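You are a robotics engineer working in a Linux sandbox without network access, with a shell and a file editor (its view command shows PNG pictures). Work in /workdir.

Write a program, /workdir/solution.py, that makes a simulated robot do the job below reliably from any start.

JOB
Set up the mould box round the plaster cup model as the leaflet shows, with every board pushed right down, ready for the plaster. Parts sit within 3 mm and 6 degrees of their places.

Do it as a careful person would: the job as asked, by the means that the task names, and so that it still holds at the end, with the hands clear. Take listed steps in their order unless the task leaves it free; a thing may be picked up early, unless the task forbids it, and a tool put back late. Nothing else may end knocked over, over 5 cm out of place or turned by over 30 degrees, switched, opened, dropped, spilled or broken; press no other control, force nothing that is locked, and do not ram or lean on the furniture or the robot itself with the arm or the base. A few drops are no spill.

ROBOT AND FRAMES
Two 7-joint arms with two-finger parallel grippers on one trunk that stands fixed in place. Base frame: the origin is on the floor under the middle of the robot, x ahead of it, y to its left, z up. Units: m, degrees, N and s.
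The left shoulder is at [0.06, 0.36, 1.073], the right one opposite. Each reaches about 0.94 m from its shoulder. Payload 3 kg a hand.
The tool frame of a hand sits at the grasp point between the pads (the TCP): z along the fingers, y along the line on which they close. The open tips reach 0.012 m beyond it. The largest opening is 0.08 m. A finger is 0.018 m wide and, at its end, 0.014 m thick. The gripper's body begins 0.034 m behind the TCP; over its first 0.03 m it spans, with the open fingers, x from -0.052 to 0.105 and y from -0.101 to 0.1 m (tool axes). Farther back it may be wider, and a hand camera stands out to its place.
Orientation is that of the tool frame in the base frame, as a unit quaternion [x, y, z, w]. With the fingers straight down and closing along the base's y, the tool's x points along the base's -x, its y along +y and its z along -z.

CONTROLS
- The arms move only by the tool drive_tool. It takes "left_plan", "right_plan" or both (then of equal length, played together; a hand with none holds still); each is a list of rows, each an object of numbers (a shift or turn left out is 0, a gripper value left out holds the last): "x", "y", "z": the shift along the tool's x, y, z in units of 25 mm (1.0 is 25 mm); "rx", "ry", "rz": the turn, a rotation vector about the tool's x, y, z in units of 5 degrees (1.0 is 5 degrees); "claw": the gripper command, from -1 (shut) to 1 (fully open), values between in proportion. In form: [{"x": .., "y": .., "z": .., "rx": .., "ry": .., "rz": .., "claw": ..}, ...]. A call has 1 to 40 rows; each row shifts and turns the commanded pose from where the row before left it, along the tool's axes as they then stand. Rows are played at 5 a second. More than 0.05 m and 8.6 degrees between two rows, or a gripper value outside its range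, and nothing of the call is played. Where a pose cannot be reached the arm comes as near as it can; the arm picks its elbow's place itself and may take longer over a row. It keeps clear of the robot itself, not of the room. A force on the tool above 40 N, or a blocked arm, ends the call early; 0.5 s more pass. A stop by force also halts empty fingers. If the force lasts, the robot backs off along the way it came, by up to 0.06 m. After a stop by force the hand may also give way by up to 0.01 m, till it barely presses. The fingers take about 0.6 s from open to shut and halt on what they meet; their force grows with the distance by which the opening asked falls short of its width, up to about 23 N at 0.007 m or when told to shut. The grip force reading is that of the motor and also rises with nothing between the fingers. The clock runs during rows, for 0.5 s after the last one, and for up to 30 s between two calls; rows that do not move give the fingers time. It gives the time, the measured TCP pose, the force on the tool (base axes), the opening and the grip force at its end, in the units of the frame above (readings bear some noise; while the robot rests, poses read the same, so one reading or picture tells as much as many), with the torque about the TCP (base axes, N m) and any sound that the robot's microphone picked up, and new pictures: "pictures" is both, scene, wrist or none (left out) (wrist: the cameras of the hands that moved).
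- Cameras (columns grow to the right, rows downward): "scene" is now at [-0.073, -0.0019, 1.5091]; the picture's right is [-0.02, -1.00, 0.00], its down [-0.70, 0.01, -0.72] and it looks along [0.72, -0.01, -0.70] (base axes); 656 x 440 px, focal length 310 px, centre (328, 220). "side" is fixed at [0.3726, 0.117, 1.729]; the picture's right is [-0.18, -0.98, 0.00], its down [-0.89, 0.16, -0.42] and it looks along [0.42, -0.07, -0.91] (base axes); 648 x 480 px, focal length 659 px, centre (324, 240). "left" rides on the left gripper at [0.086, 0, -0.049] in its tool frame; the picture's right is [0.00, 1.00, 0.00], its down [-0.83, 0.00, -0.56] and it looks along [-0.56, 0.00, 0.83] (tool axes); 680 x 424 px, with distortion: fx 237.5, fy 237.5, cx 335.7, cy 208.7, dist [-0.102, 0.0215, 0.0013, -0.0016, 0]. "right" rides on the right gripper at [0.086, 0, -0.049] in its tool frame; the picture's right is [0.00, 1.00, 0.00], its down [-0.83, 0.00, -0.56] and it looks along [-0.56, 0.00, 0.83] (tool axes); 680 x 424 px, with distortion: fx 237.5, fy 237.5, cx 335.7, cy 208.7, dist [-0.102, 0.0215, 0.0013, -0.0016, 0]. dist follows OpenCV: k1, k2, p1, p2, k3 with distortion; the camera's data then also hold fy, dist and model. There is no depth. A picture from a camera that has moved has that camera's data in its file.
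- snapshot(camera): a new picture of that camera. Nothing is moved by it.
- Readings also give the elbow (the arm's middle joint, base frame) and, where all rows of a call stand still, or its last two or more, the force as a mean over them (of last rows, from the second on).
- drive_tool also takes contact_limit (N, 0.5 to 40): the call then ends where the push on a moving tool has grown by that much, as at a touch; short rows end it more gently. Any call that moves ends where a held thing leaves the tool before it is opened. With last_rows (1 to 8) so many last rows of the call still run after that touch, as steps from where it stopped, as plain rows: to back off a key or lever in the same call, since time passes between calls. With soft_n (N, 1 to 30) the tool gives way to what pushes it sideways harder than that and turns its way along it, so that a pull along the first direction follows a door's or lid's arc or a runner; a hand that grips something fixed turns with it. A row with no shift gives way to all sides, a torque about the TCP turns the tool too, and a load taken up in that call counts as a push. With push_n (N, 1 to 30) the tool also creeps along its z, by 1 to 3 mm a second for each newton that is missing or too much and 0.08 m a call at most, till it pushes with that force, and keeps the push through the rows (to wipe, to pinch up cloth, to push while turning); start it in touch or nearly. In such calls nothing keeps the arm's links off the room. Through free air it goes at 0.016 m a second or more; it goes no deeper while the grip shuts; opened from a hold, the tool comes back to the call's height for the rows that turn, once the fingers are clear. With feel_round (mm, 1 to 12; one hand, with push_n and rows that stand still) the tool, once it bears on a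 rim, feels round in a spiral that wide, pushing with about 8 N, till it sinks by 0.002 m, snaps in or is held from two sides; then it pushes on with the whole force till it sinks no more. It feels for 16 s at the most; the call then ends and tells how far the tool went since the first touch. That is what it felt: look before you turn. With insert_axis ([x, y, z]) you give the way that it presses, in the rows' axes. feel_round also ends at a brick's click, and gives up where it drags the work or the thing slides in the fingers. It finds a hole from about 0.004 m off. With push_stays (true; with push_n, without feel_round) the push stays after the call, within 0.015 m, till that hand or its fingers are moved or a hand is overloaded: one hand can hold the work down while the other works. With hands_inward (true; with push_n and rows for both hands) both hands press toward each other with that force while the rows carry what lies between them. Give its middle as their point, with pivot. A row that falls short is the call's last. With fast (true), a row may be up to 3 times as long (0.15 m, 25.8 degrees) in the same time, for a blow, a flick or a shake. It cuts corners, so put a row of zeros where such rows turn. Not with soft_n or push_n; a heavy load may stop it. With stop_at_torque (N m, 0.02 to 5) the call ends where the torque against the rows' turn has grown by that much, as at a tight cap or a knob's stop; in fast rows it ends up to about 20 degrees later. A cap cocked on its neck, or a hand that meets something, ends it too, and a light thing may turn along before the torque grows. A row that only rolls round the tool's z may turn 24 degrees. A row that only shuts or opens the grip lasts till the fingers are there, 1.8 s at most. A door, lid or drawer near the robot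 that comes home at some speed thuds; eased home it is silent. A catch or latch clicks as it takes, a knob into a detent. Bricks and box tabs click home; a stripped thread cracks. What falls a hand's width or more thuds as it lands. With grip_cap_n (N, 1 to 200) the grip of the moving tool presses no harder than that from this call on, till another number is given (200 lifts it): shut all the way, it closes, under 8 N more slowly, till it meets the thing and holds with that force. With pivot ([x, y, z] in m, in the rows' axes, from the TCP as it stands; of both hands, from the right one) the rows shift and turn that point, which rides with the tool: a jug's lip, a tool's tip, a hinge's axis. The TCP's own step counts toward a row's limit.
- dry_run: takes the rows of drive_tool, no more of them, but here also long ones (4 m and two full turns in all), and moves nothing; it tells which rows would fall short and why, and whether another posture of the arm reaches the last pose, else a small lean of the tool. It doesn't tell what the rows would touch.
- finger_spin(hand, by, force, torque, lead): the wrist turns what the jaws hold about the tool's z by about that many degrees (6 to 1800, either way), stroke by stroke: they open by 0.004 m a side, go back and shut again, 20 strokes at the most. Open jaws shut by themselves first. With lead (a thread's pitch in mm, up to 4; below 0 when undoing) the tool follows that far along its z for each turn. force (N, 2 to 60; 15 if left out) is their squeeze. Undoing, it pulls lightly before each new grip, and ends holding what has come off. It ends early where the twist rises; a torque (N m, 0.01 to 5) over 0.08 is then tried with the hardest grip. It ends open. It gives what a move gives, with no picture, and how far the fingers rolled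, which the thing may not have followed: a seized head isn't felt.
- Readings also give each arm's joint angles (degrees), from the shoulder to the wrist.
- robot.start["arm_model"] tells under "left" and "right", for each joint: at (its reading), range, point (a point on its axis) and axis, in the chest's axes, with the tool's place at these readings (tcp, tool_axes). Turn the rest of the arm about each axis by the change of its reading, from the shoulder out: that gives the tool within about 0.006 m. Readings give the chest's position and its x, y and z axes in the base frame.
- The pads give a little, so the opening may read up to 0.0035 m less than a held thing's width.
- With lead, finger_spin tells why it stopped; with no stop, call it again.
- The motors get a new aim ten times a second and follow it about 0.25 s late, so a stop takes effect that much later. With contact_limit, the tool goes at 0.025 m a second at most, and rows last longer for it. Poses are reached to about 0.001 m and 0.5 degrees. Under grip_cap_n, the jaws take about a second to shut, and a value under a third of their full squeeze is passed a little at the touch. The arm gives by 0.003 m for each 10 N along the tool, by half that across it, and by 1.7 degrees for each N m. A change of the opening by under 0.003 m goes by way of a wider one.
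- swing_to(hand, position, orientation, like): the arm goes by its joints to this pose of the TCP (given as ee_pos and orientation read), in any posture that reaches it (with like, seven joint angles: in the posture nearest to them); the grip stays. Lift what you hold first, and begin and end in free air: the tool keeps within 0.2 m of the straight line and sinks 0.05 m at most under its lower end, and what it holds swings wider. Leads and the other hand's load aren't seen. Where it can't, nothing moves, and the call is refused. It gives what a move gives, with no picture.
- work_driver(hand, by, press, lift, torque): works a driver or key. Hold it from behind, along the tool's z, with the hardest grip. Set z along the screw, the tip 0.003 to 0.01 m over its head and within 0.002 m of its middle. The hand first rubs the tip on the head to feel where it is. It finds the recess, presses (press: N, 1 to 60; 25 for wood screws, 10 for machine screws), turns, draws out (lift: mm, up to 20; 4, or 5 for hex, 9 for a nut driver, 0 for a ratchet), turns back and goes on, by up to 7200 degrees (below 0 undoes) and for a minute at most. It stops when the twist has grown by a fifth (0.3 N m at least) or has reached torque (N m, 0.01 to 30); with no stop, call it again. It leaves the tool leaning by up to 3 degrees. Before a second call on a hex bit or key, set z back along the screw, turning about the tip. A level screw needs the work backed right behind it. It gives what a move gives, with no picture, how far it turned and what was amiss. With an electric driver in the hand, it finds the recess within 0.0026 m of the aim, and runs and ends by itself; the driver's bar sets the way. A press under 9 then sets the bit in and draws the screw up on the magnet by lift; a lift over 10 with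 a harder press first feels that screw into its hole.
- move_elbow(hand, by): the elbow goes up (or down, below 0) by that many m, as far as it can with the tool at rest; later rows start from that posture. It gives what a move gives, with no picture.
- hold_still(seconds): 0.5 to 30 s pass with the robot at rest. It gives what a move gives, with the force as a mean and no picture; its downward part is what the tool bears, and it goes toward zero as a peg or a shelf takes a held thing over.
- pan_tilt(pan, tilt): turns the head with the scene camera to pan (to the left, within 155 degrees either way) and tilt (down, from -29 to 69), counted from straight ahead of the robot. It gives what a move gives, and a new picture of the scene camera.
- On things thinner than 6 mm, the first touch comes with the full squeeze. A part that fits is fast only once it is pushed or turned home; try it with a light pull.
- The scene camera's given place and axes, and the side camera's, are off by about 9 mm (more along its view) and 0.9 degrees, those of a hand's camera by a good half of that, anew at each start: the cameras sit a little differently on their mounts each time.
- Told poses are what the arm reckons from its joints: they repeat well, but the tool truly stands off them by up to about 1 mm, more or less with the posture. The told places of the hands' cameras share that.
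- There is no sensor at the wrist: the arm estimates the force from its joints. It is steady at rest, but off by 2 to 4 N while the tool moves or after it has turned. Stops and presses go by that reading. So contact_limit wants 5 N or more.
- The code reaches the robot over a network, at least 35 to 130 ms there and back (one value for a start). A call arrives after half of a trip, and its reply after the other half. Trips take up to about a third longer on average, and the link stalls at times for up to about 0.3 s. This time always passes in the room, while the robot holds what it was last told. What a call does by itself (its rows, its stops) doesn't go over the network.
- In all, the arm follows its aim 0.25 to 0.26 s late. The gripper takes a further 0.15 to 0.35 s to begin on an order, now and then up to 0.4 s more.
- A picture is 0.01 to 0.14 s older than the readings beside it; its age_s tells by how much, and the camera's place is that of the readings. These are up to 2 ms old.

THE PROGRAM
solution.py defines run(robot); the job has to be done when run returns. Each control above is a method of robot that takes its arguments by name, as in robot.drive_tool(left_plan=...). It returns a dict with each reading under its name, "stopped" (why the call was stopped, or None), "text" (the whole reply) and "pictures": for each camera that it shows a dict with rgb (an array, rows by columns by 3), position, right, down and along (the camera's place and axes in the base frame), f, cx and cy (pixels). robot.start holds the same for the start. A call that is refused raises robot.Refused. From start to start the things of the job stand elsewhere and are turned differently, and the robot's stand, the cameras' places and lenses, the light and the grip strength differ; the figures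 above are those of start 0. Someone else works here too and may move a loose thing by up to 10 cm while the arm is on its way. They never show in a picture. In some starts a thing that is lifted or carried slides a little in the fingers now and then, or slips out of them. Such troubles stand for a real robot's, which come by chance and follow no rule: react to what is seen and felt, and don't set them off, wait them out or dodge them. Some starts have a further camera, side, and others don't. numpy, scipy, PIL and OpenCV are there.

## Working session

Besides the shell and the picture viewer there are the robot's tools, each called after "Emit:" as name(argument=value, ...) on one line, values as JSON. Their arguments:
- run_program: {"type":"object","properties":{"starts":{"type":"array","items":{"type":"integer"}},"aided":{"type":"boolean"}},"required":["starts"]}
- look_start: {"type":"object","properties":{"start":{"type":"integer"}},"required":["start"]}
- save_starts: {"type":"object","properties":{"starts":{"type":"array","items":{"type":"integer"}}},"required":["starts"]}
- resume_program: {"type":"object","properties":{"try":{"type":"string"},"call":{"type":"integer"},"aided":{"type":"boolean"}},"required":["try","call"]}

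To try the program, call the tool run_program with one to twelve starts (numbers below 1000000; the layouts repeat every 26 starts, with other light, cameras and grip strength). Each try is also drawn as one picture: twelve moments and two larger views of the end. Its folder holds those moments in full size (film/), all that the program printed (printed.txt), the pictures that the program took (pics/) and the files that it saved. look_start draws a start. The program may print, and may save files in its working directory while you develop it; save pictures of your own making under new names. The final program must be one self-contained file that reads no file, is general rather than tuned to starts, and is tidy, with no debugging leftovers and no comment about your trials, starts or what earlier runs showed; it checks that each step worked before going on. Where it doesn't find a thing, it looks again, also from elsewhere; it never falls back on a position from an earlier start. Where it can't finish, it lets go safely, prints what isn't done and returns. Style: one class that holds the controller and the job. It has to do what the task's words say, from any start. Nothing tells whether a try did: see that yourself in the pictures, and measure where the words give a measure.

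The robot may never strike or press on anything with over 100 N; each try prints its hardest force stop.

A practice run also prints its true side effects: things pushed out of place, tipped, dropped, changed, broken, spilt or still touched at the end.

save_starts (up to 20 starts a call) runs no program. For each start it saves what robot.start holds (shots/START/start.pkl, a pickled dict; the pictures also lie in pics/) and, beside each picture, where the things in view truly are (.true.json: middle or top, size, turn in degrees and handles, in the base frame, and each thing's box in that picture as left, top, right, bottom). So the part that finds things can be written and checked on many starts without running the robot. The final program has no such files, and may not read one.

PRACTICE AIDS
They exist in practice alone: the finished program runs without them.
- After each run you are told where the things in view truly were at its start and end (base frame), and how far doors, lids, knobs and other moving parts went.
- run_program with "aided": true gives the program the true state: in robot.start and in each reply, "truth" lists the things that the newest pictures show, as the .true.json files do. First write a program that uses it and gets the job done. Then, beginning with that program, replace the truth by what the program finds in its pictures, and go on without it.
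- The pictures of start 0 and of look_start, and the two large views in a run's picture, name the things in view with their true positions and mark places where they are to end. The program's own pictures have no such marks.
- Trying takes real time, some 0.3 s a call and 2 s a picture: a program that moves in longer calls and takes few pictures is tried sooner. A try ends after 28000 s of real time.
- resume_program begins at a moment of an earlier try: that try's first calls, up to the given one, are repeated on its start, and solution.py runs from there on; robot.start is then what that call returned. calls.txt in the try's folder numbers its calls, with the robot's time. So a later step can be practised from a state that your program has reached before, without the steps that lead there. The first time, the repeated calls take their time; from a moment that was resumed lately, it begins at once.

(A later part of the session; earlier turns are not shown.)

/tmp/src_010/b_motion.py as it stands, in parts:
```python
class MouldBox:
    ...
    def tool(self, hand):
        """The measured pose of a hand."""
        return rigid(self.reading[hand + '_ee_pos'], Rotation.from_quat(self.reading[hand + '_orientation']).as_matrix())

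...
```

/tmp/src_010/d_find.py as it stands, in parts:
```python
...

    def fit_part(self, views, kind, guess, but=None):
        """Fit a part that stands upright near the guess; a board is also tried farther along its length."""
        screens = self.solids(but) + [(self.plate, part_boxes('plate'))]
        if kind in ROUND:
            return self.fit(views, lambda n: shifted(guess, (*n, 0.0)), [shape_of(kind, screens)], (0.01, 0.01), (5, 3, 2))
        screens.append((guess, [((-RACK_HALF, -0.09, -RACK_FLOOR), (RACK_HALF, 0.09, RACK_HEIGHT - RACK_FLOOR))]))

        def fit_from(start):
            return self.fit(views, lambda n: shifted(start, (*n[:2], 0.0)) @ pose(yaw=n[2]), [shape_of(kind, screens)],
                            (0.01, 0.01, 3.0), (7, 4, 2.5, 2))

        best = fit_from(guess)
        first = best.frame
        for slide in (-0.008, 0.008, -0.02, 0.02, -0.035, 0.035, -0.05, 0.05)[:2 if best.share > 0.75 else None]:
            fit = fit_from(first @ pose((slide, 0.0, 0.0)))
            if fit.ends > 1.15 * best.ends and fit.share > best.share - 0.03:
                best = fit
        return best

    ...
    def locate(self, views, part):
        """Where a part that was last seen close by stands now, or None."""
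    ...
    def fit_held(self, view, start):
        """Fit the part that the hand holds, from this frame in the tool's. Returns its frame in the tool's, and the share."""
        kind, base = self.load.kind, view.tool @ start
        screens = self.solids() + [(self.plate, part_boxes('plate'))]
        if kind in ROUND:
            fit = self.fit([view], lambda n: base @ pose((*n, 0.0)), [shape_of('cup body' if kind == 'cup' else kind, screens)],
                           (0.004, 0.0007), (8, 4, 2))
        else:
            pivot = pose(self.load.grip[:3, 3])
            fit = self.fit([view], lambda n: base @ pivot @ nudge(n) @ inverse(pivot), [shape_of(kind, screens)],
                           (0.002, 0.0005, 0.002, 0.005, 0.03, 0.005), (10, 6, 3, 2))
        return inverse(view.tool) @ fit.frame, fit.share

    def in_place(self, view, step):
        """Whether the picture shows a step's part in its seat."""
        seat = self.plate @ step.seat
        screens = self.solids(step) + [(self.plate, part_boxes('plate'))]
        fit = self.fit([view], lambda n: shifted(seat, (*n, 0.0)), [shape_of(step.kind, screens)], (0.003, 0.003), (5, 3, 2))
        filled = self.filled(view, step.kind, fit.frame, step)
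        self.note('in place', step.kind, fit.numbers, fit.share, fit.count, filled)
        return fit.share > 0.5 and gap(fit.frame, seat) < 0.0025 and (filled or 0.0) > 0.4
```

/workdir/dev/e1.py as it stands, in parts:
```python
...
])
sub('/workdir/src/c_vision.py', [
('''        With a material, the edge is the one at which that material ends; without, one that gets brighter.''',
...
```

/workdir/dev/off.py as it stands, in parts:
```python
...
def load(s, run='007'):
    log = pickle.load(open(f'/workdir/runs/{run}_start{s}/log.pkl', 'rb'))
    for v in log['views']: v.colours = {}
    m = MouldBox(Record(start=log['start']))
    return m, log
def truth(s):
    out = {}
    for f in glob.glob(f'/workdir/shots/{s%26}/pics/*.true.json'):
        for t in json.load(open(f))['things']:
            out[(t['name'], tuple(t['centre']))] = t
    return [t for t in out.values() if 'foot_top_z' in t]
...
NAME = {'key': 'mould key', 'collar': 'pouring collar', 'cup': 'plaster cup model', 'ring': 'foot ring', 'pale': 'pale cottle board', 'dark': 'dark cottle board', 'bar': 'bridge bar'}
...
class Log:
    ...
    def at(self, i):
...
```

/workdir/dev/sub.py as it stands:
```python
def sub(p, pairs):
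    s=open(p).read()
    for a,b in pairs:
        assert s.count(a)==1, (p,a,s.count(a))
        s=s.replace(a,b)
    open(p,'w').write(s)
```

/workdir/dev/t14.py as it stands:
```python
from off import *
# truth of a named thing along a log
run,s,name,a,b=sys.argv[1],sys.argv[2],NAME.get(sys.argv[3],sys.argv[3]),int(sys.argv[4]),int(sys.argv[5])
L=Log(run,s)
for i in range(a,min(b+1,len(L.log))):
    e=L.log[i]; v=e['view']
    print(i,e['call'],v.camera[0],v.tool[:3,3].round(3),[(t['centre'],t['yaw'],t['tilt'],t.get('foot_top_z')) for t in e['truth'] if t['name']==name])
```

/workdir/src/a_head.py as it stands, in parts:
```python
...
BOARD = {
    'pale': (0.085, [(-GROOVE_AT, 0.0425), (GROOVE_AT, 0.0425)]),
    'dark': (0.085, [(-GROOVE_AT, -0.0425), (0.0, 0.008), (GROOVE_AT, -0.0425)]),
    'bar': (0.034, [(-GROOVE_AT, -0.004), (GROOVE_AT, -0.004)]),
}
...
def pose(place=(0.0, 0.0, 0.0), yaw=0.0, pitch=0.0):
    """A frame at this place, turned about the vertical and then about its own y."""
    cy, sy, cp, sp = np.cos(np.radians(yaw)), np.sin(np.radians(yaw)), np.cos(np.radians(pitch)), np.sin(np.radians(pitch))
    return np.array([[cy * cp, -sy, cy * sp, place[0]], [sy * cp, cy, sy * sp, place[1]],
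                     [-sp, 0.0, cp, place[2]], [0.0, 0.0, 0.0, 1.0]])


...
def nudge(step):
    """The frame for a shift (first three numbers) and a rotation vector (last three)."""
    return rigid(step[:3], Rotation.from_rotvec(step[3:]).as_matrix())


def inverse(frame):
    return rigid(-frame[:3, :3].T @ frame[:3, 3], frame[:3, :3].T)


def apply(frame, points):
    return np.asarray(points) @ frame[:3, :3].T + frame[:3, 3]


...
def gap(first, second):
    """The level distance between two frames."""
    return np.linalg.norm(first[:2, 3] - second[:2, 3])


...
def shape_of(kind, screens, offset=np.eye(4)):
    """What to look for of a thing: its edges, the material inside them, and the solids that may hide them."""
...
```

```bash
cd /workdir/dev; cat > e2.py <<'E'
from sub import sub
sub('/workdir/src/d_find.py' if 'def fit_part' in open('/workdir/src/d_find.py').read() else '/workdir/src/c_vision.py', [
('''        for slide in (-0.008, 0.008, -0.02, 0.02, -0.035, 0.035, -0.05, 0.05)[:2 if best.share > 0.75 else None]:
            fit = fit_from(first @ pose((slide, 0.0, 0.0)))
            if fit.ends > 1.15 * best.ends and fit.share > best.share - 0.03:
                best = fit
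''', '''        for slide, side in product((0.004, 0.009, 0.016, 0.024, 0.032, 0.041, 0.05)[:2 if best.share > 0.8 else None], (-1, 1)):
            fit = fit_from(first @ pose((side * slide, 0.0, 0.0)))
            if fit.ends * fit.share > 1.05 * best.ends * best.share:
                best = fit
'''),
('''            pivot = pose(self.load.grip[:3, 3])
            fit = self.fit([view], lambda n: base @ pivot @ nudge(n) @ inverse(pivot), [shape_of(kind, screens)],
                           (0.002, 0.0005, 0.002, 0.005, 0.03, 0.005), (10, 6, 3, 2))
''', '''            pivot = pose(self.load.grip[:3, 3])

            def fit_from(along, sink, pitch):
                begin = base @ pivot @ pose((along, 0.0, -sink), 0.0, pitch)
                return self.fit([view], lambda n: begin @ nudge(n) @ inverse(pivot), [shape_of(kind, screens)],
                                (0.002, 0.0005, 0.002, 0.005, 0.03, 0.005), (10, 6, 3, 2))

            fit = fit_from(0.0, 0.0, 0.0)
            for shift in [(-0.003, 0.0, 0.0), (0.003, 0.0, 0.0), *product((0.0,), (0.003, 0.007, 0.012, 0.017), (0.0, -4.0, 4.0))]:
                other = fit_from(*shift)
                if other.ends * other.share > 1.1 * fit.ends * fit.share:
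                    fit = other
'''),
])
E
python e2.py; cat > t27.py <<'E'
from off import *
# hover + in-hand accuracy against truth. usage: t27.py run:start ...
H={'pale':.0425,'dark':.0425,'bar':.017}
jobs=[(9,s) for s in range(104,116)]+[(10,s) for s in range(116,128)]
if len(sys.argv)>1: jobs=jobs[int(sys.argv[1])::2]
for run,s in jobs:
    L=Log(run,s); prev=None; count=0
    for i,e in enumerate(L.log):
        ld=e['state'].get('load')
        if ld is None or ld.kind not in BOARD: prev=None; continue
        ts=[t for t in e['truth'] if t['name']==NAME[ld.kind]]
        m,v=L.at(i); held=inverse(m.load.grip)
        t=min(ts,key=lambda t:np.linalg.norm(np.array(t['centre'])-v.tool[:3,3]))
        n=0 if prev is None else n+1
        if n>2: continue
        if n==0:
            count+=1
            if count>8: break
            # redo the hover fit
            mh,vh=L.at(i-1); part=min([p for p in mh.loose if p.kind==ld.kind],key=lambda p:gap(p.frame,vh.tool))
            views=[vh]
            if run==10 and abs(L.log[i-2]['call']-L.log[i-1]['call'])<5 and L.log[i-2]['state'].get('load') is None: views=[L.at(i-2)[1],vh]
            f=mh.locate(views,part); th=min([t for t in L.log[i-1]['truth'] if t['name']==NAME[ld.kind]],key=lambda t:np.linalg.norm(np.array(t['centre'])-vh.tool[:3,3]))
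            out='%d %d %-4s v%3d along %5.1f tilt %3d hover '%(run,s,ld.kind,i,m.load.grip[0,3]*1000,np.degrees(np.arcsin(m.load.grip[0,2])))+('None' if f is None else '%5.1f'%(1000*(f[:3,3]-th['centre'])@(v.tool@held)[:3,0]))
        fr,share=m.fit_held(v,held)
        W=v.tool@fr; err=(apply(W,(0,0,H[ld.kind]))-t['centre'])@W[:3,:3]
        out+=' | %5.1f %5.1f p%5.1f(%d) s%.2f'%(err[0]*1000,err[2]*1000,np.degrees(np.arcsin(W[2,0])),t['tilt'],share)
        prev=fr
        nxt=L.log[i+1]['state'].get('load') if i+1<len(L.log) else None
        if n==2 or nxt is None: print(out,flush=True)
    del L
E
(python t27.py 0 > /tmp/a0.txt 2>&1 & sleep 3; python t27.py 1 > /tmp/a1.txt 2>&1; wait); sort /tmp/a0.txt /tmp/a1.txt | cut -c1-150
```

```text
10 116 bar  v109 along  -1.2 tilt  17 hover   0.6 |  -0.2  -0.3 p  0.1(1) s0.82
10 116 dark v 79 along  -8.5 tilt   0 hover  -0.6 |   1.0  -2.3 p  1.1(0) s0.78
10 116 dark v 87 along  -9.1 tilt   0 hover   0.1 |   1.2  -1.1 p  0.2(0) s0.83 |  -0.0  -0.4 p  0.3(0) s0.90 |   0.1  -0.7 p  0.3(0) s0.89
10 116 dark v 93 along  -9.3 tilt   0 hover  -0.3 |   0.9   0.3 p  1.1(0) s0.81 |  -0.1   0.1 p  0.2(0) s0.90 |  -0.2  -0.2 p  0.2(0) s0.88
10 116 dark v100 along  -9.1 tilt   0 hover  -0.9 |   0.7  -1.4 p  0.2(0) s0.86 |   1.0  -0.0 p -0.1(0) s0.88 |   0.1  -0.3 p -0.0(0) s0.82
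10 116 pale v 63 along  -0.2 tilt   0 hover  -0.3 |   0.1   1.1 p  0.3(0) s0.88 |  -0.6   0.0 p -0.1(0) s0.82 |  -0.5   0.4 p -0.1(0) s0.86
10 116 pale v 69 along  -0.4 tilt   0 hover  -0.5 |  -0.6   0.5 p  0.1(0) s0.89 |  -0.1   0.2 p -0.1(0) s0.83
10 116 pale v 73 along  -0.2 tilt   0 hover  -0.3 |  -0.4   0.5 p  0.0(0) s0.89 |  -0.2  -0.3 p  0.4(0) s0.87 |  -0.4   0.4 p  0.3(0) s0.88
10 117 bar  v 95 along -70.7 tilt  17 hover  -0.1 |  -0.1   2.7 p  1.4(0) s0.89 |   1.4  -0.4 p  0.1(0) s0.90 |  -3.8  -3.2 p -4.2(0) s0.84
10 117 dark v 79 along  -9.1 tilt   0 hover  -0.5 |   0.3   0.2 p -0.2(0) s0.84 |   0.3   0.0 p  0.5(1) s0.89 |   0.1   0.4 p  0.6(1) s0.88
10 117 dark v 86 along  -9.2 tilt   0 hover  -1.0 |   1.6  -0.7 p  0.4(0) s0.81 |  -0.3  -0.3 p -0.2(0) s0.90 |  -0.2  -0.3 p -0.1(0) s0.88
10 117 pale v 66 along   0.0 tilt   0 hover   0.1 |  -0.3  -1.4 p  0.1(0) s0.80 |  -0.6  -0.2 p  0.4(1) s0.78 |  -0.4  -1.0 p  0.4(1) s0.74
10 117 pale v 73 along   0.2 tilt   0 hover  -0.4 |  -1.0  -1.5 p  0.0(0) s0.82 |   0.1  -1.2 p -0.2(0) s0.80 |  -0.9  -0.7 p -0.2(0) s0.79
10 118 bar  v 95 along -53.6 tilt  -9 hover   0.0 |  -1.2   3.9 p  0.6(0) s0.91 |   0.3  -1.0 p -1.0(0) s1.00
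10 118 bar  v 99 along -53.0 tilt -10 hover  -0.1 |  -0.6   0.1 p -1.8(1) s0.83 |   0.2  -0.7 p -1.2(0) s1.00
10 118 bar  v103 along -54.0 tilt  -9 hover   0.1 |  -0.8   3.4 p  0.4(0) s0.91 |   0.1  -1.5 p -0.7(0) s0.97
10 118 bar  v107 along -53.4 tilt -10 hover  -0.1 |  -0.4   0.5 p -0.8(0) s0.88 |   0.3  -1.0 p -0.4(1) s1.00 |  -0.1   0.3 p -0.2(1) s1.00
10 118 dark v 81 along  -9.3 tilt   0 hover   0.4 |   0.2  -1.6 p  1.0(0) s0.88 |   1.1   0.1 p -0.1(0) s0.89 |   1.1   0.5 p -0.1(0) s0.90
10 118 dark v 88 along  -9.2 tilt   0 hover  -0.3 |   1.6  -1.1 p  0.5(0) s0.86 |   0.9  -0.0 p  0.2(0) s0.85 |   1.0   0.3 p  0.1(0) s0.77
10 118 pale v 69 along   0.4 tilt   0 hover   0.6 |   0.4   1.0 p  0.1(0) s0.90 |   0.1   0.2 p  0.1(0) s0.86 |   0.0   0.9 p  0.2(0) s0.89
10 118 pale v 75 along  -0.0 tilt   0 hover  -0.2 |   0.1   0.5 p  0.5(0) s0.89 |  -0.4   0.9 p  0.0(0) s0.84 |  -0.1  -0.7 p  0.5(0) s0.88
10 119 bar  v103 along  -0.1 tilt   0 hover   1.0 |   0.3  -0.1 p  0.4(1) s0.92 |   0.5  -0.6 p  0.4(1) s0.93 |   0.6   0.1 p  0.4(1) s0.93
10 119 dark v 89 along  -9.0 tilt   0 hover   0.4 |   1.0   0.2 p  0.1(0) s0.87 |   0.7  -0.3 p -0.4(1) s0.87 |   0.4  -0.1 p -0.4(1) s0.85
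10 119 dark v 96 along  -8.3 tilt   0 hover   1.0 |   1.0  -0.7 p  0.3(0) s0.90 |   0.4   0.2 p -0.3(0) s0.91 |   0.1  -0.3 p -0.3(0) s0.90
10 119 pale v 77 along   0.3 tilt   0 hover   0.4 |   0.4   0.2 p  0.2(0) s0.88 |   0.8  -0.4 p  0.1(0) s0.81 |   0.3   0.0 p  0.1(0) s0.84
10 119 pale v 83 along  -0.0 tilt   0 hover   0.6 |   0.7   0.6 p  0.2(0) s0.87 |   0.3   0.2 p -0.0(0) s0.83 |   1.0   0.1 p -0.0(0) s0.86
10 120 bar  v 93 along -18.1 tilt   0 hover   0.5 |   0.8  -0.1 p  0.4(0) s0.97 |  -0.3  -0.5 p  0.4(0) s0.90
10 120 bar  v 97 along -18.2 tilt   0 hover   1.2 |   1.5  -0.4 p  0.3(0) s0.95 |   0.2  -0.3 p  0.3(0) s0.91 |   0.1  -0.6 p  0.3(0) s0.90
10 120 dark v 77 along  -9.1 tilt   0 hover   0.0 |   0.3  -0.5 p  0.2(0) s0.90 |   1.1  -0.5 p  0.1(0) s0.86 |   1.3  -0.3 p  0.1(0) s0.83
10 120 dark v 84 along  -8.8 tilt   0 hover   0.1 |   0.3   0.4 p  0.3(0) s0.84 |   0.2   0.1 p -0.2(0) s0.83 |   0.6  -0.6 p -0.1(0) s0.86
10 120 pale v 64 along   0.2 tilt   0 hover  -0.5 |  -0.5  -0.7 p  0.1(0) s0.89 |  -0.8  -0.4 p  0.1(1) s0.87 |  -1.4   0.1 p  0.2(0) s0.92
10 120 pale v 71 along   0.1 tilt   0 hover   0.2 |   0.2  -0.6 p  0.1(1) s0.79 |  -0.2  -0.3 p -0.3(0) s0.79 |  -0.8   0.1 p -0.2(0) s0.82
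10 121 pale v 93 along   0.3 tilt   0 hover  -0.8 |   0.3   0.4 p  0.0(0) s0.85 |   0.0   0.1 p  0.4(1) s0.86
10 121 pale v112 along   0.5 tilt   0 hover  -0.2 |  -0.4   0.4 p  0.2(0) s0.85 |   3.9  -2.5 p -0.3(11) s0.43
10 121 pale v116 along  -0.1 tilt   0 hover  -0.2 |  -0.5  -1.1 p  0.3(0) s0.83 |  -0.7  -0.8 p  0.3(0) s0.77 |  -0.5  -0.8 p  0.3(0) s0.83
10 122 bar  v 96 along -35.8 tilt   0 hover   0.1 |   1.3  -1.3 p -0.0(0) s0.92 |   0.5  -0.4 p -0.7(0) s0.99 |   0.7  -0.4 p -0.7(0) s1.00
10 122 dark v 82 along  -9.0 tilt   0 hover   0.3 |   1.2  -0.8 p -0.2(0) s0.83 |   0.4  -1.9 p  0.5(0) s0.82 |   1.2  -1.5 p -0.3(0) s0.84
10 122 dark v 89 along  -9.2 tilt   0 hover   0.2 |   1.0  -1.2 p -0.4(0) s0.84 |   1.2  -1.9 p -0.3(0) s0.83 |   0.3  -1.5 p -0.3(0) s0.80
10 122 pale v 68 along  -0.4 tilt   0 hover   0.4 |   0.4   0.4 p  0.0(0) s0.84 |  -0.7  -0.2 p  0.6(1) s0.86 |  -0.7  -0.5 p  0.6(1) s0.90
10 122 pale v 74 along  -0.6 tilt   0 hover   0.2 |   0.2   0.3 p  0.0(0) s0.84 |   0.0  -0.5 p -0.1(0) s0.86 |  -0.7  -0.6 p -0.0(0) s0.88
10 123 bar  v120 along -70.2 tilt   0 hover   0.9 |   1.9  -0.6 p -0.0(0) s0.85 |   0.5  -0.3 p -4.1(4) s1.00
10 123 bar  v124 along -69.8 tilt   0 hover   0.6 |   1.5  -0.7 p -0.2(0) s0.84 |   0.9  -0.7 p -0.7(0) s0.84 |   1.2  -0.9 p -0.7(0) s0.87
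10 123 dark v 98 along  -8.6 tilt   0 hover  -0.7 |  -0.3  -0.3 p  0.4(0) s0.76 |   0.2   0.6 p  0.3(0) s0.90 |  -0.4   0.4 p  0.2(0) s0.88
10 123 dark v105 along  -9.3 tilt   0 hover  -0.5 |   1.1  -0.0 p  0.4(0) s0.83
10 123 dark v113 along  -9.3 tilt   0 hover  -0.2 |  -0.0   0.4 p  0.2(0) s0.83 |   0.4   0.2 p  0.4(0) s0.85 |   0.4  -0.3 p  0.3(0) s0.84
10 123 pale v 86 along   0.2 tilt   0 hover  -0.5 |  -0.6  -0.1 p  0.2(0) s0.87 |  -1.0   0.1 p  0.5(1) s0.82 |  -0.9   0.7 p  0.2(1) s0.85
10 123 pale v 92 along  -0.3 tilt   0 hover  -0.7 |  -0.5   0.7 p  0.2(0) s0.86 |  -0.9   0.3 p  0.2(0) s0.84 |  -0.8   0.3 p  0.2(0) s0.87
10 124 bar  v109 along -70.2 tilt   0 hover   0.6 |   1.1   0.7 p  0.2(0) s0.87 |   1.8  -0.8 p -0.3(0) s1.00 |   2.3  -0.2 p -0.3(0) s1.00
10 124 dark v 88 along  -8.6 tilt   0 hover   0.1 |   0.8  -5.9 p -0.2(0) s0.81 |  -0.2   0.1 p  0.2(0) s0.85 |   0.4  -0.0 p -1.3(1) s0.86
10 124 dark v 93 along  -8.7 tilt   0 hover  -0.3 |  -0.3   0.5 p  0.2(0) s0.81 |   0.3  -0.1 p  0.0(0) s0.84 |   0.2  -0.2 p -0.0(0) s0.87
10 124 dark v100 along  -9.2 tilt   0 hover  -0.2 |   1.5  -5.1 p -0.9(0) s0.69 |  -0.0  -0.1 p -0.2(0) s0.89 |  -0.1   0.2 p -0.1(0) s0.89
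10 124 pale v 75 along   0.5 tilt   0 hover   0.1 |   0.4   0.8 p  0.2(0) s0.90 |   1.1  -0.2 p  0.3(0) s0.76 |   0.4   0.7 p  0.0(0) s0.89
10 124 pale v 81 along   0.2 tilt   0 hover  -0.6 |   0.5   0.7 p  0.1(0) s0.89 |   0.6   0.9 p -0.2(0) s0.86 |   1.0   0.8 p -0.2(0) s0.85
10 125 dark v 96 along  -8.9 tilt   0 hover   0.2 |   0.6  -0.7 p  0.3(0) s0.89 |  -0.3   0.8 p -0.0(0) s0.90 |   0.9  -0.8 p  0.2(0) s0.92
10 125 dark v109 along  -9.7 tilt   0 hover   0.4 |   0.7   0.7 p -0.2(0) s0.87 |   0.7  -0.1 p -1.2(1) s0.92
10 125 dark v113 along  -9.0 tilt   0 hover  -0.6 |   0.5   0.5 p -0.1(0) s0.87 |   0.5   0.1 p  0.4(0) s0.91 |   0.6   0.0 p  0.2(0) s0.91
10 125 dark v126 along  -8.9 tilt   0 hover  -0.0 |   0.1   0.6 p -0.2(0) s0.85 |   0.3  -0.3 p -0.2(0) s0.91 |   0.2  -0.1 p -0.2(0) s0.91
10 125 dark v139 along  -9.1 tilt   0 hover  -0.0 |  -0.0   0.2 p  0.4(0) s0.89 |   0.3  -0.0 p  0.1(0) s0.93 |   0.4  -0.7 p  0.0(0) s0.94
10 125 dark v152 along  -9.3 tilt   0 hover   0.3 |   0.5   0.2 p  0.4(0) s0.86 |   0.9   0.1 p  0.4(0) s0.85 |   0.8  -0.6 p  0.3(0) s0.85
10 125 pale v 83 along   0.4 tilt   0 hover   0.2 |  -0.0   0.4 p  0.2(0) s0.89 |   0.2  -0.6 p  0.6(0) s0.87 |  -0.4  -0.0 p  0.7(0) s0.87
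10 125 pale v 90 along   0.3 tilt   0 hover  -0.2 |   0.1   0.2 p  0.2(0) s0.89 |  -0.0  -0.4 p  0.0(0) s0.83 |  -0.4  -0.4 p  0.0(0) s0.85
10 126 dark v 84 along  -8.8 tilt   0 hover  -1.1 |   0.5  -0.2 p  0.3(0) s0.86 |  -1.0  -0.3 p -0.3(0) s0.92 |  -0.6  -0.5 p -0.3(0) s0.90
10 126 dark v 90 along  -8.9 tilt   0 hover  -0.8 |   0.9  -1.2 p  0.3(0) s0.85 |   0.3  -0.5 p -1.8(2) s0.88
10 126 dark v 94 along  -8.9 tilt   0 hover  -0.7 |   0.9  -1.1 p  0.2(0) s0.84 |   0.3  -0.1 p  0.1(0) s0.91 |  -0.0  -0.7 p  0.0(0) s0.91
10 126 dark v101 along  -8.5 tilt   0 hover  -0.7 |   1.3  -1.1 p  0.2(0) s0.88
10 126 dark v109 along  -8.6 tilt   0 hover  -1.0 |   0.2  -0.7 p  0.5(0) s0.84 |  -0.2  -0.2 p -1.2(1) s0.93
10 126 dark v113 along  -8.5 tilt   0 hover  -1.2 |   0.6  -1.2 p  0.2(0) s0.86 |   0.4  -0.7 p  0.1(0) s0.86 |  -0.2  -0.3 p -0.2(0) s0.89
10 126 pale v 72 along  -0.0 tilt   0 hover  -0.4 |  -0.3   0.8 p  0.1(0) s0.85 |  -0.3  -0.2 p  0.3(1) s0.86 |   0.1   0.1 p  0.1(1) s0.86
10 126 pale v 78 along   0.3 tilt   0 hover  -1.4 |  -1.0  -0.4 p -0.0(1) s0.86 |  -0.8  -0.0 p -0.0(1) s0.86 |  -0.1  -0.5 p  0.0(1) s0.88
9 104 bar  v120 along  35.4 tilt   0 hover   0.3 |   6.7  -1.1 p -1.0(0) s1.00 |   5.6   0.3 p -1.9(0) s0.98 |   1.6   0.0 p  0.5(1) s1.00
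9 104 dark v 83 along -18.0 tilt   0 hover  -0.1 |   0.6   0.5 p  0.3(0) s0.88 |   0.5  -0.8 p  0.4(0) s0.90 |   0.7   0.2 p  0.5(0) s0.90
9 104 dark v 91 along  17.7 tilt   0 hover   0.0 |   0.3  -0.9 p  0.3(0) s0.91 |   0.2  -0.7 p  0.1(0) s0.89 |   0.7  -0.4 p -0.3(1) s0.93
9 104 dark v114 along  18.3 tilt   0 hover   0.3 |   0.5  -1.1 p  0.4(0) s0.92 |   1.1  -0.2 p  0.4(0) s0.91 |   1.3  -0.3 p -0.2(0) s0.92
9 104 pale v 71 along   0.5 tilt   0 hover   0.0 |  -0.1  -0.5 p  0.2(0) s0.89 |  -0.9   0.1 p  0.3(0) s0.83 |  -0.8  -0.4 p  0.4(0) s0.89
9 104 pale v 77 along  -0.2 tilt   0 hover   0.4 |   0.4   0.7 p  0.1(0) s0.89 |  -0.4   0.2 p  0.5(0) s0.84 |  -0.8  -0.4 p  0.5(0) s0.87
9 106 bar  v101 along  -0.6 tilt  10 hover   0.5 |   0.9  -0.0 p  0.2(0) s0.90 |  -0.1   1.0 p -0.3(0) s0.93 |   0.1   0.5 p  0.2(1) s0.93
9 106 dark v 86 along -18.3 tilt   0 hover  -0.1 |   0.7  -0.7 p -0.3(0) s0.79 |   0.0  -0.4 p -0.1(0) s0.75 |   0.6  -0.2 p  2.0(2) s0.76
9 106 dark v 92 along -17.4 tilt   0 hover  -0.0 |   1.1  -2.4 p -0.6(0) s0.88 |   1.5  -0.6 p  0.2(0) s0.82 |   0.9  -0.1 p  1.5(1) s0.78
9 106 pale v 74 along   0.2 tilt   0 hover   0.0 |   0.2   0.6 p  0.5(0) s0.88 |   0.1   0.2 p  0.7(0) s0.88 |  -0.2  -0.2 p  0.1(0) s0.87
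9 106 pale v 80 along -17.9 tilt   0 hover   0.2 |   0.4  -0.3 p -0.2(0) s0.83 |   0.8  -1.3 p -0.1(0) s0.85 |   0.5  -1.2 p -0.6(1) s0.86
9 107 bar  v107 along  69.4 tilt   9 hover  -0.6 |  -0.7   0.5 p -0.0(0) s1.00 |   1.5   0.4 p -0.8(1) s1.00 |   1.6   0.4 p -0.4(1) s0.95
9 107 dark v 91 along  17.8 tilt   0 hover   0.3 |   3.8  -1.6 p  1.1(0) s0.75 |   0.8  -0.3 p  0.5(1) s0.90 |   0.3  -0.1 p -0.1(1) s0.86
9 107 dark v101 along  17.9 tilt   0 hover  -0.1 |   0.3  -1.4 p  0.9(0) s0.90 |  -3.1  -6.7 p -5.0(1) s0.81 |   0.5  -0.1 p -0.1(0) s0.92
9 107 pale v 79 along   0.1 tilt   0 hover  -0.2 |   0.2   0.9 p  0.2(0) s0.93 |  -0.3   0.6 p  0.5(0) s0.85 |   0.0  -0.1 p  0.2(0) s0.90
9 107 pale v 85 along  -0.1 tilt   0 hover   0.3 |   0.6   1.1 p  0.1(0) s0.91 |  -0.0   0.2 p  0.2(0) s0.84 |  -0.6   0.1 p -0.1(1) s0.84
9 108 bar  v120 along   0.9 tilt -19 hover   0.5 |   0.0  -0.8 p -1.2(0) s0.95 |   0.3  -0.3 p -2.1(0) s1.00 |   0.5  -0.6 p -0.5(2) s0.98
9 108 dark v 83 along -18.3 tilt   0 hover   0.1 |   1.5   0.3 p  0.4(0) s0.76 |   0.2   0.5 p  0.0(0) s0.85 |  -0.0  -0.2 p -0.3(0) s0.81
9 108 dark v100 along -18.3 tilt   0 hover  -0.3 |   0.1   0.9 p  0.2(0) s0.83 |  -0.1   0.2 p  0.5(0) s0.84 |   0.7  -0.1 p  0.4(0) s0.84
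9 108 dark v114 along -17.4 tilt   0 hover  -0.6 |   1.1  -0.6 p  0.3(0) s0.80 |   0.3   0.3 p  0.1(0) s0.83 |  -0.2   0.2 p -0.2(0) s0.79
9 108 pale v 71 along  -0.6 tilt   0 hover  -0.0 |   0.1   0.3 p  0.2(0) s0.86 |  -0.0   0.9 p -0.1(0) s0.83 |  -0.3   0.6 p -0.1(0) s0.90
9 108 pale v 77 along  -0.6 tilt   9 hover  -0.3 |  -0.5   2.0 p  0.3(0) s0.80 |   0.0   0.5 p -0.5(1) s0.87 |  -0.4   0.6 p -0.3(1) s0.80
9 109 bar  v163 along  53.5 tilt   9 hover   0.1 |  -1.3  -0.3 p  0.7(1) s0.85 |  -1.1   0.5 p -0.1(0) s0.87 |  -1.4   0.3 p  0.0(0) s0.83
9 109 dark v103 along  17.8 tilt   0 hover  -1.4 |  -0.0  -1.0 p  0.4(0) s0.94 | -10.1  -4.9 p -4.3(0) s0.70 |  -0.5  -0.0 p -0.1(1) s0.92
9 109 dark v113 along  17.9 tilt   0 hover   0.3 |  -4.6  -0.4 p  1.2(0) s0.84 |  -1.8  -0.2 p  0.0(1) s0.91 |   0.2  -0.2 p -0.7(1) s0.91
9 109 dark v136 along  18.2 tilt   0 hover  -1.2 |   0.9   0.0 p  0.4(0) s0.91 |   2.9 -13.8 p  6.8(0) s0.63 |  -8.8  -1.5 p -1.6(1) s0.83
9 109 dark v154 along  18.2 tilt   0 hover  -0.5 |   0.3  -1.0 p  0.5(0) s0.93 |  -6.4  -0.2 p  1.9(0) s0.83 |   0.5  -0.3 p  0.1(0) s0.94
9 109 pale v 91 along   0.1 tilt   0 hover  -0.4 |  -0.3  -0.8 p  0.1(0) s0.85 |  -0.1  -1.0 p -0.0(0) s0.72 |  -0.1   0.3 p  0.2(0) s0.86
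9 109 pale v 97 along  -0.1 tilt   0 hover   0.1 |   0.4   0.6 p  0.2(0) s0.89 |   0.3   0.1 p  0.2(1) s0.79 |   0.1   0.1 p  0.2(0) s0.84
9 110 bar  v141 along  18.6 tilt -10 hover  -0.1 |  -0.2   0.3 p  0.1(1) s0.92 |   0.8   1.0 p -0.5(1) s0.98 |   0.4   0.8 p  0.1(2) s0.99
9 110 dark v129 along -17.8 tilt   0 hover   0.2 |   1.1   0.7 p -0.1(0) s0.86 |   0.1   0.4 p  0.3(0) s0.81 |   0.0  -0.2 p  0.3(1) s0.79
9 110 dark v135 along -17.9 tilt   0 hover   0.9 |   0.8  -0.2 p -0.1(0) s0.83 |   0.9  -0.5 p  0.4(0) s0.81 |   1.1  -0.1 p  0.3(0) s0.78
9 110 pale v110 along  -0.2 tilt   0 hover  -0.1 |  -0.3  -0.3 p  0.5(0) s0.88 |  -0.2   0.9 p  0.5(0) s0.84 |  -0.3   0.7 p  0.0(1) s0.80
9 110 pale v123 along  -0.6 tilt   9 hover  -0.4 |  -0.4   0.5 p  0.4(1) s0.78 |   0.3   0.6 p -0.4(0) s0.84 |   0.1   0.5 p -0.5(0) s0.84
9 111 bar  v113 along  -0.5 tilt   0 hover   1.3 |   2.7  -7.7 p  5.4(1) s0.74 |  -0.9   0.4 p  0.1(1) s0.93 |  -0.9   0.3 p  0.5(0) s0.96
9 111 dark v 87 along  17.9 tilt   0 hover   0.3 |   0.8  -0.7 p  0.3(0) s0.90 |  -0.2  -0.1 p  0.5(0) s0.82 |  -1.6   0.4 p  0.7(0) s0.83
9 111 dark v 94 along -17.9 tilt   0 hover   0.1 |   0.9  -0.6 p -0.2(0) s0.83 |   1.5  -0.3 p -0.1(0) s0.89 |   1.4  -0.4 p  0.1(0) s0.84
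9 111 pale v 74 along   0.0 tilt   0 hover  -0.1 |  -0.1   0.8 p  0.6(0) s0.85 |  -0.3   0.5 p  0.6(0) s0.82 |  -0.2   0.8 p  0.3(0) s0.85
9 111 pale v 81 along   0.3 tilt   0 hover  -0.2 |  -0.3   0.4 p  0.2(0) s0.85 |  -0.4  -0.4 p  0.3(0) s0.80 |  -0.3   0.0 p  0.3(0) s0.85
9 112 bar  v152 along  53.4 tilt  17 hover   1.0 |   0.3   0.9 p -0.4(0) s0.82 |  -0.1   0.4 p -0.0(0) s0.76 |   1.0   0.8 p  1.3(2) s0.86
9 112 dark v137 along  17.6 tilt   0 hover   0.4 |   0.5   0.2 p  0.2(0) s0.87 |  -5.6  -5.2 p -4.8(0) s0.79 |  -0.2  -0.2 p -0.1(0) s0.93
9 112 dark v146 along  18.2 tilt   0 hover  -0.8 |   0.6  -0.7 p  0.3(0) s0.91 |   0.4   0.2 p -0.3(0) s0.93 |   0.1   0.5 p  0.1(0) s0.93
9 112 pale v125 along   0.2 tilt   0 hover  -0.0 |   0.5   0.5 p  0.2(0) s0.91 |  -0.6  -0.0 p  0.0(0) s0.86 |  -0.6   0.5 p  0.0(0) s0.91
9 112 pale v131 along  -0.3 tilt   0 hover  -0.1 |   0.3   0.6 p  0.2(0) s0.91 |  -1.0   0.1 p  0.2(0) s0.89 |  -0.7   0.5 p  0.1(0) s0.88
9 113 bar  v 97 along  69.5 tilt  10 hover   0.6 |   0.6   0.1 p  0.3(0) s1.00 |  -0.2   0.8 p  0.4(0) s0.86 |  -2.7   0.5 p -0.1(0) s0.91
9 113 dark v 84 along  18.0 tilt   0 hover   0.3 |   0.6  -0.7 p  0.3(0) s0.89 |   1.5  -0.1 p  0.1(0) s0.89 |   0.7  -0.4 p -0.2(1) s0.88
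9 113 dark v 90 along  17.9 tilt   0 hover   0.8 |   1.4  -0.8 p  0.4(0) s0.88 |   0.9  -0.5 p  0.2(0) s0.88 |   1.6  -0.7 p -0.4(1) s0.87
9 113 pale v 72 along  -0.0 tilt   0 hover  -0.4 |  -0.4   0.9 p -0.0(0) s0.80 |  -0.4   1.2 p  0.1(1) s0.86 |  -0.2   0.6 p  0.0(0) s0.91
9 113 pale v 78 along  -0.4 tilt   0 hover   0.3 |   0.2  -0.1 p  0.0(0) s0.88 |   0.2   0.6 p  0.0(0) s0.85 |  -0.1   0.5 p  0.0(0) s0.83
9 114 dark v 94 along  17.9 tilt   0 hover  -0.9 |  -0.5 -11.5 p  5.8(0) s0.73
9 114 pale v 70 along   0.2 tilt   0 hover   0.3 |   0.1   1.1 p -0.1(0) s0.83 |   1.0   0.0 p  0.4(0) s0.78 |   0.6  -1.8 p -0.1(0) s0.75
9 114 pale v 79 along   1.1 tilt  -9 hover   0.5 |   0.7   0.6 p  0.0(0) s0.83 |  -1.1  -2.8 p -1.7(1) s0.87 |   0.2   0.2 p -2.5(2) s0.88
9 115 bar  v107 along  17.2 tilt   9 hover   2.0 |   1.8   0.4 p -0.0(0) s1.00
9 115 dark v 88 along -18.0 tilt   0 hover   0.1 |   0.8   0.0 p -0.4(0) s0.87 |   1.8  -0.7 p  0.1(0) s0.89 |   1.8  -0.1 p  1.0(1) s0.90
9 115 dark v101 along -18.6 tilt   0 hover   0.3 |   0.9   0.0 p -0.3(0) s0.92 |   1.2  -0.2 p  0.7(0) s0.87 |   1.3   0.4 p  0.3(0) s0.84
9 115 pale v 76 along   0.3 tilt   0 hover   0.2 |   0.3  -0.1 p  0.1(0) s0.84 |  -0.7   0.2 p  0.5(1) s0.79 |  -0.1   0.4 p  0.5(1) s0.84
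9 115 pale v 82 along -18.3 tilt   0 hover   0.5 |   0.7   0.0 p -0.0(0) s0.86 |  -0.6  -0.8 p -0.3(0) s0.84 |   0.1  -0.3 p -0.2(0) s0.85
```

```bash
cd /workdir; for s in $(seq 116 126); do echo -n "$s: "; grep ' down \|pressed dark\|pressed bar' runs/010_start$s/notes.txt | awk '{ if ($3=="down") printf "| D%s(%.1f) ", substr($4,1,1), $5*1000; else printf "%s%+d:%.1f ", substr($4,1,1), $5*1000, $6*1000}'; echo; done; grep -v '^ *\[view' runs/010_start126/notes.txt | grep -B9 -A12 -m1 'down True 0.00[345]\|down False 0.00[345]' | cut -c1-170
```

```text
116: | DT(4.1) d+0:4.7 d-45:3.3 d+45:0.5 d+0:0.7 | DF(-0.3) d+0:0.1 b+0:0.1 
117: | DT(3.5) d+0:0.5 | DF(-0.6) d+0:0.0 b+0:0.0 
118: | DF(-0.2) d+0:0.2 | DF(-0.1) d+0:0.1 b+0:0.0 
119: | DF(3.9) d+0:3.4 d-45:1.3 d+45:0.0 d+0:0.0 | DF(0.0) d+0:0.0 b+0:0.0 
120: | DF(-0.6) d+0:0.1 | DT(4.0) d+0:3.6 d-45:0.2 d+45:0.5 d+0:0.4 b+0:0.0 
121: 
122: | DT(-0.2) d+0:0.0 | DT(4.4) d+0:4.0 d-45:0.1 d+45:0.0 d+0:0.1 b+0:0.0 
123: | DT(4.0) d+0:4.6 d-45:4.2 d+45:0.5 d+0:0.6 | DF(3.7) d+0:4.7 d-45:4.2 d+45:0.7 d+0:0.7 b+0:0.1 
124: | DF(-0.2) d+0:0.0 | DF(-0.7) d+0:0.0 b+0:0.0 
125: 
126: | DF(-0.1) d+0:0.0 | DT(4.1) d+0:2.9 d-45:2.8 d+45:1.5 d+0:0.0 b+0:0.0 
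 445  674.9 held 0.0006 0.9008 0.0088
 445  674.9 plate True [ 0.0006 -0.0003 -0.    ] 0.0539
 447  676.4 held 0.0007 0.9256 0.0088
 447  676.4 plate True [0.0001 0.0002 0.0002] -0.0110
 449  681.9 PUSH 0 False 0.0009 0.0470 before [ 0.0006  0.0002 -0.0005] [-0.0096 -0.1409  0.1944] after [0.0001 0.    ] [ 0.6  0.4 -1. ]
 450  681.9 held 0.0008 0.8843 0.0088
 450  681.9 plate True [0. 0. 0.] -0.1610
 455  688.3 PUSH 0 False 0.0005 0.0365 before [-0.0002  0.0001 -0.0003] [-0.0098 -0.1409  0.0335] after [ 0.0004 -0.0002] [-0.6  0.  -0.9]
 456  691.3   ! drive_tool stopped in row 11 (right hand): the force on the tool changed by as much as was asked; the
 456  691.3 down True 0.0041 [-0.4 -0.4  0.6]
 459  694.4 in place dark [-0.0004 -0.0002] 0.8033 98 1.0
 459  694.4 verified True
 462  700.8   ! drive_tool stopped in row 10 (right hand): the force on the tool changed by as much as was asked; the
 462  700.8 pressed dark 0.0000 0.0029 [ 0.7 -0.5  3.2]
 467  708.7   ! drive_tool stopped in row 8 (right hand): the force on the tool changed by as much as was asked; the 
 467  708.7 pressed dark -0.0450 0.0028 [-2.5  0.   0.6]
 472  717.1   ! drive_tool stopped in row 9 (right hand): the force on the tool changed by as much as was asked; the 
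 472  717.1 pressed dark 0.0450 0.0015 [-0.6  0.3  0.6]
 477  725.2 pressed dark 0.0000 0.0000 [-9.8 -5.7 22.4]
 480  728.7 home True
 480  728.7 STEP bar ('right', 1.2654487304978044, ([-0.07  ,  0.    ,  0.0315]), 7.016709298534876e-15)
 482  734.9 hover bar [0.0004 0.001  0.    ]
```

```bash
cd /workdir; for f in runs/009_start*/notes.txt runs/010_start*/notes.txt; do grep -v '^ *\[view' $f | awk -v n=$(dirname $f | cut -c6-) '/hover .* None/ {print n, $0} /plate True/ { gsub(/[\[\]]/," "); if ($5*$5+$6*$6>0.006^2) print n,$0}' | cut -c1-110; done; cd dev; cat > t28.py <<'E'
from off import *
for run,starts in ((9,range(104,116)),(10,range(116,128))):
  for s in starts:
    L=Log(run,s); last={}
    for i,e in enumerate(L.log):
        names=Counter(t['name'] for t in e['truth'])
        ld=e['state'].get('load')
        for t in e['truth']:
            n=t['name']
            if n in (NAME['key'],NAME['pale'],NAME['dark']) or names[n]>1 or 'mailer' in n: continue
            c=np.array(t['centre'])
            if n in last and abs(c[2]-last[n][0][2])<0.003 and np.linalg.norm(c-last[n][0])>0.008:
                if not (n=='casting plate' or c[2]>0.765): print(run,s,n,last[n][1],i,(c-last[n][0]).round(3))
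                elif n=='casting plate' and not any(' slid ' in l and abs(int(l.split()[0])-e['call'])<8 for l in open(f'/workdir/runs/{run:03d}_start{s}/notes.txt')): print(run,s,n,last[n][1],i,(c-last[n][0]).round(3))
            last[n]=(c,i)
    del L
E
python t28.py | head -40
```

```text
009_start114  332  466.8 hover dark None
009_start114  345  491.9 hover dark None
009_start114  358  517.7 hover dark None
009_start114  371  544.0 hover dark None
009_start115  151  213.0 hover cup None
010_start122   83  149.2 hover key None
010_start122  276  456.3 hover dark None
010_start125  761 1142.8 hover dark None
010_start125  763 1145.8 hover dark None
9 104 colour pot 2 3 [ 0.09  -0.002  0.   ]
9 104 colour pot 3 5 [-0.09   0.002  0.   ]
9 104 colour pot 5 6 [ 0.09  -0.002  0.   ]
9 104 colour pot 8 9 [-0.09   0.002  0.   ]
9 104 colour pot 14 15 [ 0.09  -0.002  0.   ]
9 104 colour pot 15 16 [-0.09   0.002  0.   ]
9 104 colour pot 16 20 [ 0.09  -0.002  0.   ]
9 104 colour pot 31 35 [-0.09   0.002  0.   ]
9 105 colour pot 0 3 [ 0.09  -0.002  0.   ]
9 105 colour pot 3 4 [-0.09   0.002  0.   ]
9 105 colour pot 4 6 [ 0.09  -0.002  0.   ]
9 105 colour pot 8 11 [-0.09   0.002  0.   ]
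9 105 colour pot 11 15 [ 0.09  -0.002  0.   ]
9 105 colour pot 23 66 [-0.09   0.002  0.   ]
9 106 colour pot 2 3 [ 0.09  -0.002  0.   ]
9 106 colour pot 3 4 [-0.09   0.002  0.   ]
9 106 colour pot 5 6 [ 0.09  -0.002  0.   ]
9 106 colour pot 8 11 [-0.09   0.002  0.   ]
9 106 colour pot 14 15 [ 0.09  -0.002  0.   ]
9 106 colour pot 26 62 [-0.09   0.002  0.   ]
9 107 colour pot 2 3 [ 0.09  -0.002  0.   ]
9 107 colour pot 3 4 [-0.09   0.002  0.   ]
9 107 colour pot 5 6 [ 0.09  -0.002  0.   ]
9 107 colour pot 8 11 [-0.09   0.002  0.   ]
9 107 colour pot 14 15 [ 0.09  -0.002  0.   ]
9 107 colour pot 24 51 [-0.09   0.002  0.   ]
9 108 colour pot 2 3 [ 0.09  -0.002  0.   ]
9 108 colour pot 3 4 [-0.09   0.002  0.   ]
9 108 colour pot 5 6 [ 0.09  -0.002  0.   ]
9 108 colour pot 8 11 [-0.09   0.002  0.   ]
9 108 colour pot 14 15 [ 0.09  -0.002  0.   ]
9 108 colour pot 15 16 [-0.09   0.002  0.   ]
9 108 colour pot 16 20 [ 0.09  -0.002  0.   ]
9 108 colour pot 30 34 [-0.09   0.002  0.   ]
9 109 colour pot 2 3 [ 0.09  -0.002  0.   ]
9 109 colour pot 3 4 [-0.09   0.002  0.   ]
9 109 colour pot 5 6 [ 0.09  -0.002  0.   ]
9 109 colour pot 8 9 [-0.09   0.002  0.   ]
9 109 colour pot 14 15 [ 0.09  -0.002  0.   ]
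9 109 colour pot 24 29 [-0.09   0.002  0.   ]Exception ignored on flushing sys.stdout:
BrokenPipeError: [Errno 32] Broken pipe
```

```bash
cd /workdir/dev; sed -i "s/or 'mailer' in n:/or 'mailer' in n or 'pot' in n:/" t28.py; python t28.py | head -30; grep -v '^ *\[view' ../runs/010_start122/notes.txt | grep -A3 -B2 'None' | cut -c1-120; python t14.py 10 122 key 26 29;  python t14.py 10 122 dark 73 76; python t14.py 9 115 cup 52 56
```

```text
  78  134.5 STEP key ('left', 1.6005365134399818, ([0.0004, 0.    , 0.0154]), -10.000000000000007)
  81  146.8 hover key [0.0004 0.0007 0.    ]
  83  149.2 hover key None
  95  165.7 survey {} [ 0.6857 -0.0919]
  95  165.7 STEP key ('right', 4.299786811608236, ([0.003, 0.   , 0.017]), -35.99999999999999)
  98  189.2 hover key [ 0.0003 -0.0001  0.    ]
--
 273  450.5 home True
 273  450.5 STEP dark ('right', 0.1477429113474489, ([-0.009,  0.   ,  0.079]), 7.016709298534876e-15)
 276  456.3 hover dark None
 278  459.5 hover dark [-0.0002  0.0002  0.    ]
 283  466.6 grasp dark False [ 0.0002  0.     -0.0002] 0.0087
 284  466.6 taken [-0.0011  0.0007  0.0012] 0.8824
26 78 r [ 0.723 -0.129  0.839] [([0.877, -0.044, 0.748], -160.0, 0, [0.74, 0.756]), ([0.801, 0.03, 0.748], 168.0, 0, [0.74, 0.756]), ([0.649, -0.129, 0.772], -37.0, 0, [0.764, 0.78]), ([0.724, -0.128, 0.772], 5.0, 0, [0.764, 0.78])]
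27 81 l [0.799 0.03  0.874] [([0.877, -0.044, 0.748], -160.0, 0, [0.74, 0.756]), ([0.801, 0.03, 0.748], 168.0, 0, [0.74, 0.756]), ([0.649, -0.129, 0.772], -37.0, 0, [0.764, 0.78]), ([0.724, -0.128, 0.772], 5.0, 0, [0.764, 0.78])]
28 83 l [0.8   0.031 0.815] [([0.877, -0.044, 0.748], -160.0, 0, [0.74, 0.756]), ([0.852, 0.076, 0.748], 136.0, 0, [0.74, 0.756]), ([0.649, -0.129, 0.772], -37.0, 0, [0.764, 0.78]), ([0.724, -0.128, 0.772], 5.0, 0, [0.764, 0.78])]
29 87 l [0.587 0.078 1.04 ] [([0.877, -0.044, 0.748], -160.0, 0, [0.74, 0.756]), ([0.852, 0.076, 0.748], 136.0, 0, [0.74, 0.756]), ([0.649, -0.129, 0.772], -37.0, 0, [0.764, 0.78]), ([0.724, -0.128, 0.772], 5.0, 0, [0.764, 0.78])]
73 241 r [ 0.5   -0.031  0.886] [([0.463, -0.032, 0.788], -75.0, 0, [0.746, 0.831]), ([0.391, -0.052, 0.788], -75.0, 0, [0.746, 0.831])]
74 246 r [ 0.498 -0.022  0.825] [([0.463, -0.032, 0.788], -75.0, 0, [0.746, 0.831]), ([0.391, -0.052, 0.788], -75.0, 0, [0.746, 0.831])]
75 249 r [ 0.685 -0.032  0.897] [([0.463, -0.032, 0.788], -75.0, 0, [0.746, 0.831]), ([0.391, -0.052, 0.788], -75.0, 0, [0.746, 0.831])]
76 251 r [ 0.685 -0.033  0.847] [([0.463, -0.032, 0.788], -75.0, 0, [0.746, 0.831]), ([0.391, -0.052, 0.788], -75.0, 0, [0.746, 0.831])]
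52 149 l [0.612 0.095 0.879] [([0.612, 0.095, 0.766], -98.0, 0, [0.74, 0.792])]
53 151 l [0.612 0.095 0.82 ] [([0.586, 0.157, 0.766], -101.0, 0, [0.74, 0.792])]
54 154 l [0.691 0.233 1.04 ] [([0.586, 0.157, 0.766], -101.0, 0, [0.74, 0.792])]
55 156 l [0.52  0.145 1.04 ] [([0.586, 0.157, 0.766], -101.0, 0, [0.74, 0.792])]
56 158 l [ 0.52  -0.036  1.04 ] [([0.586, 0.157, 0.766], -101.0, 0, [0.74, 0.792])]
```

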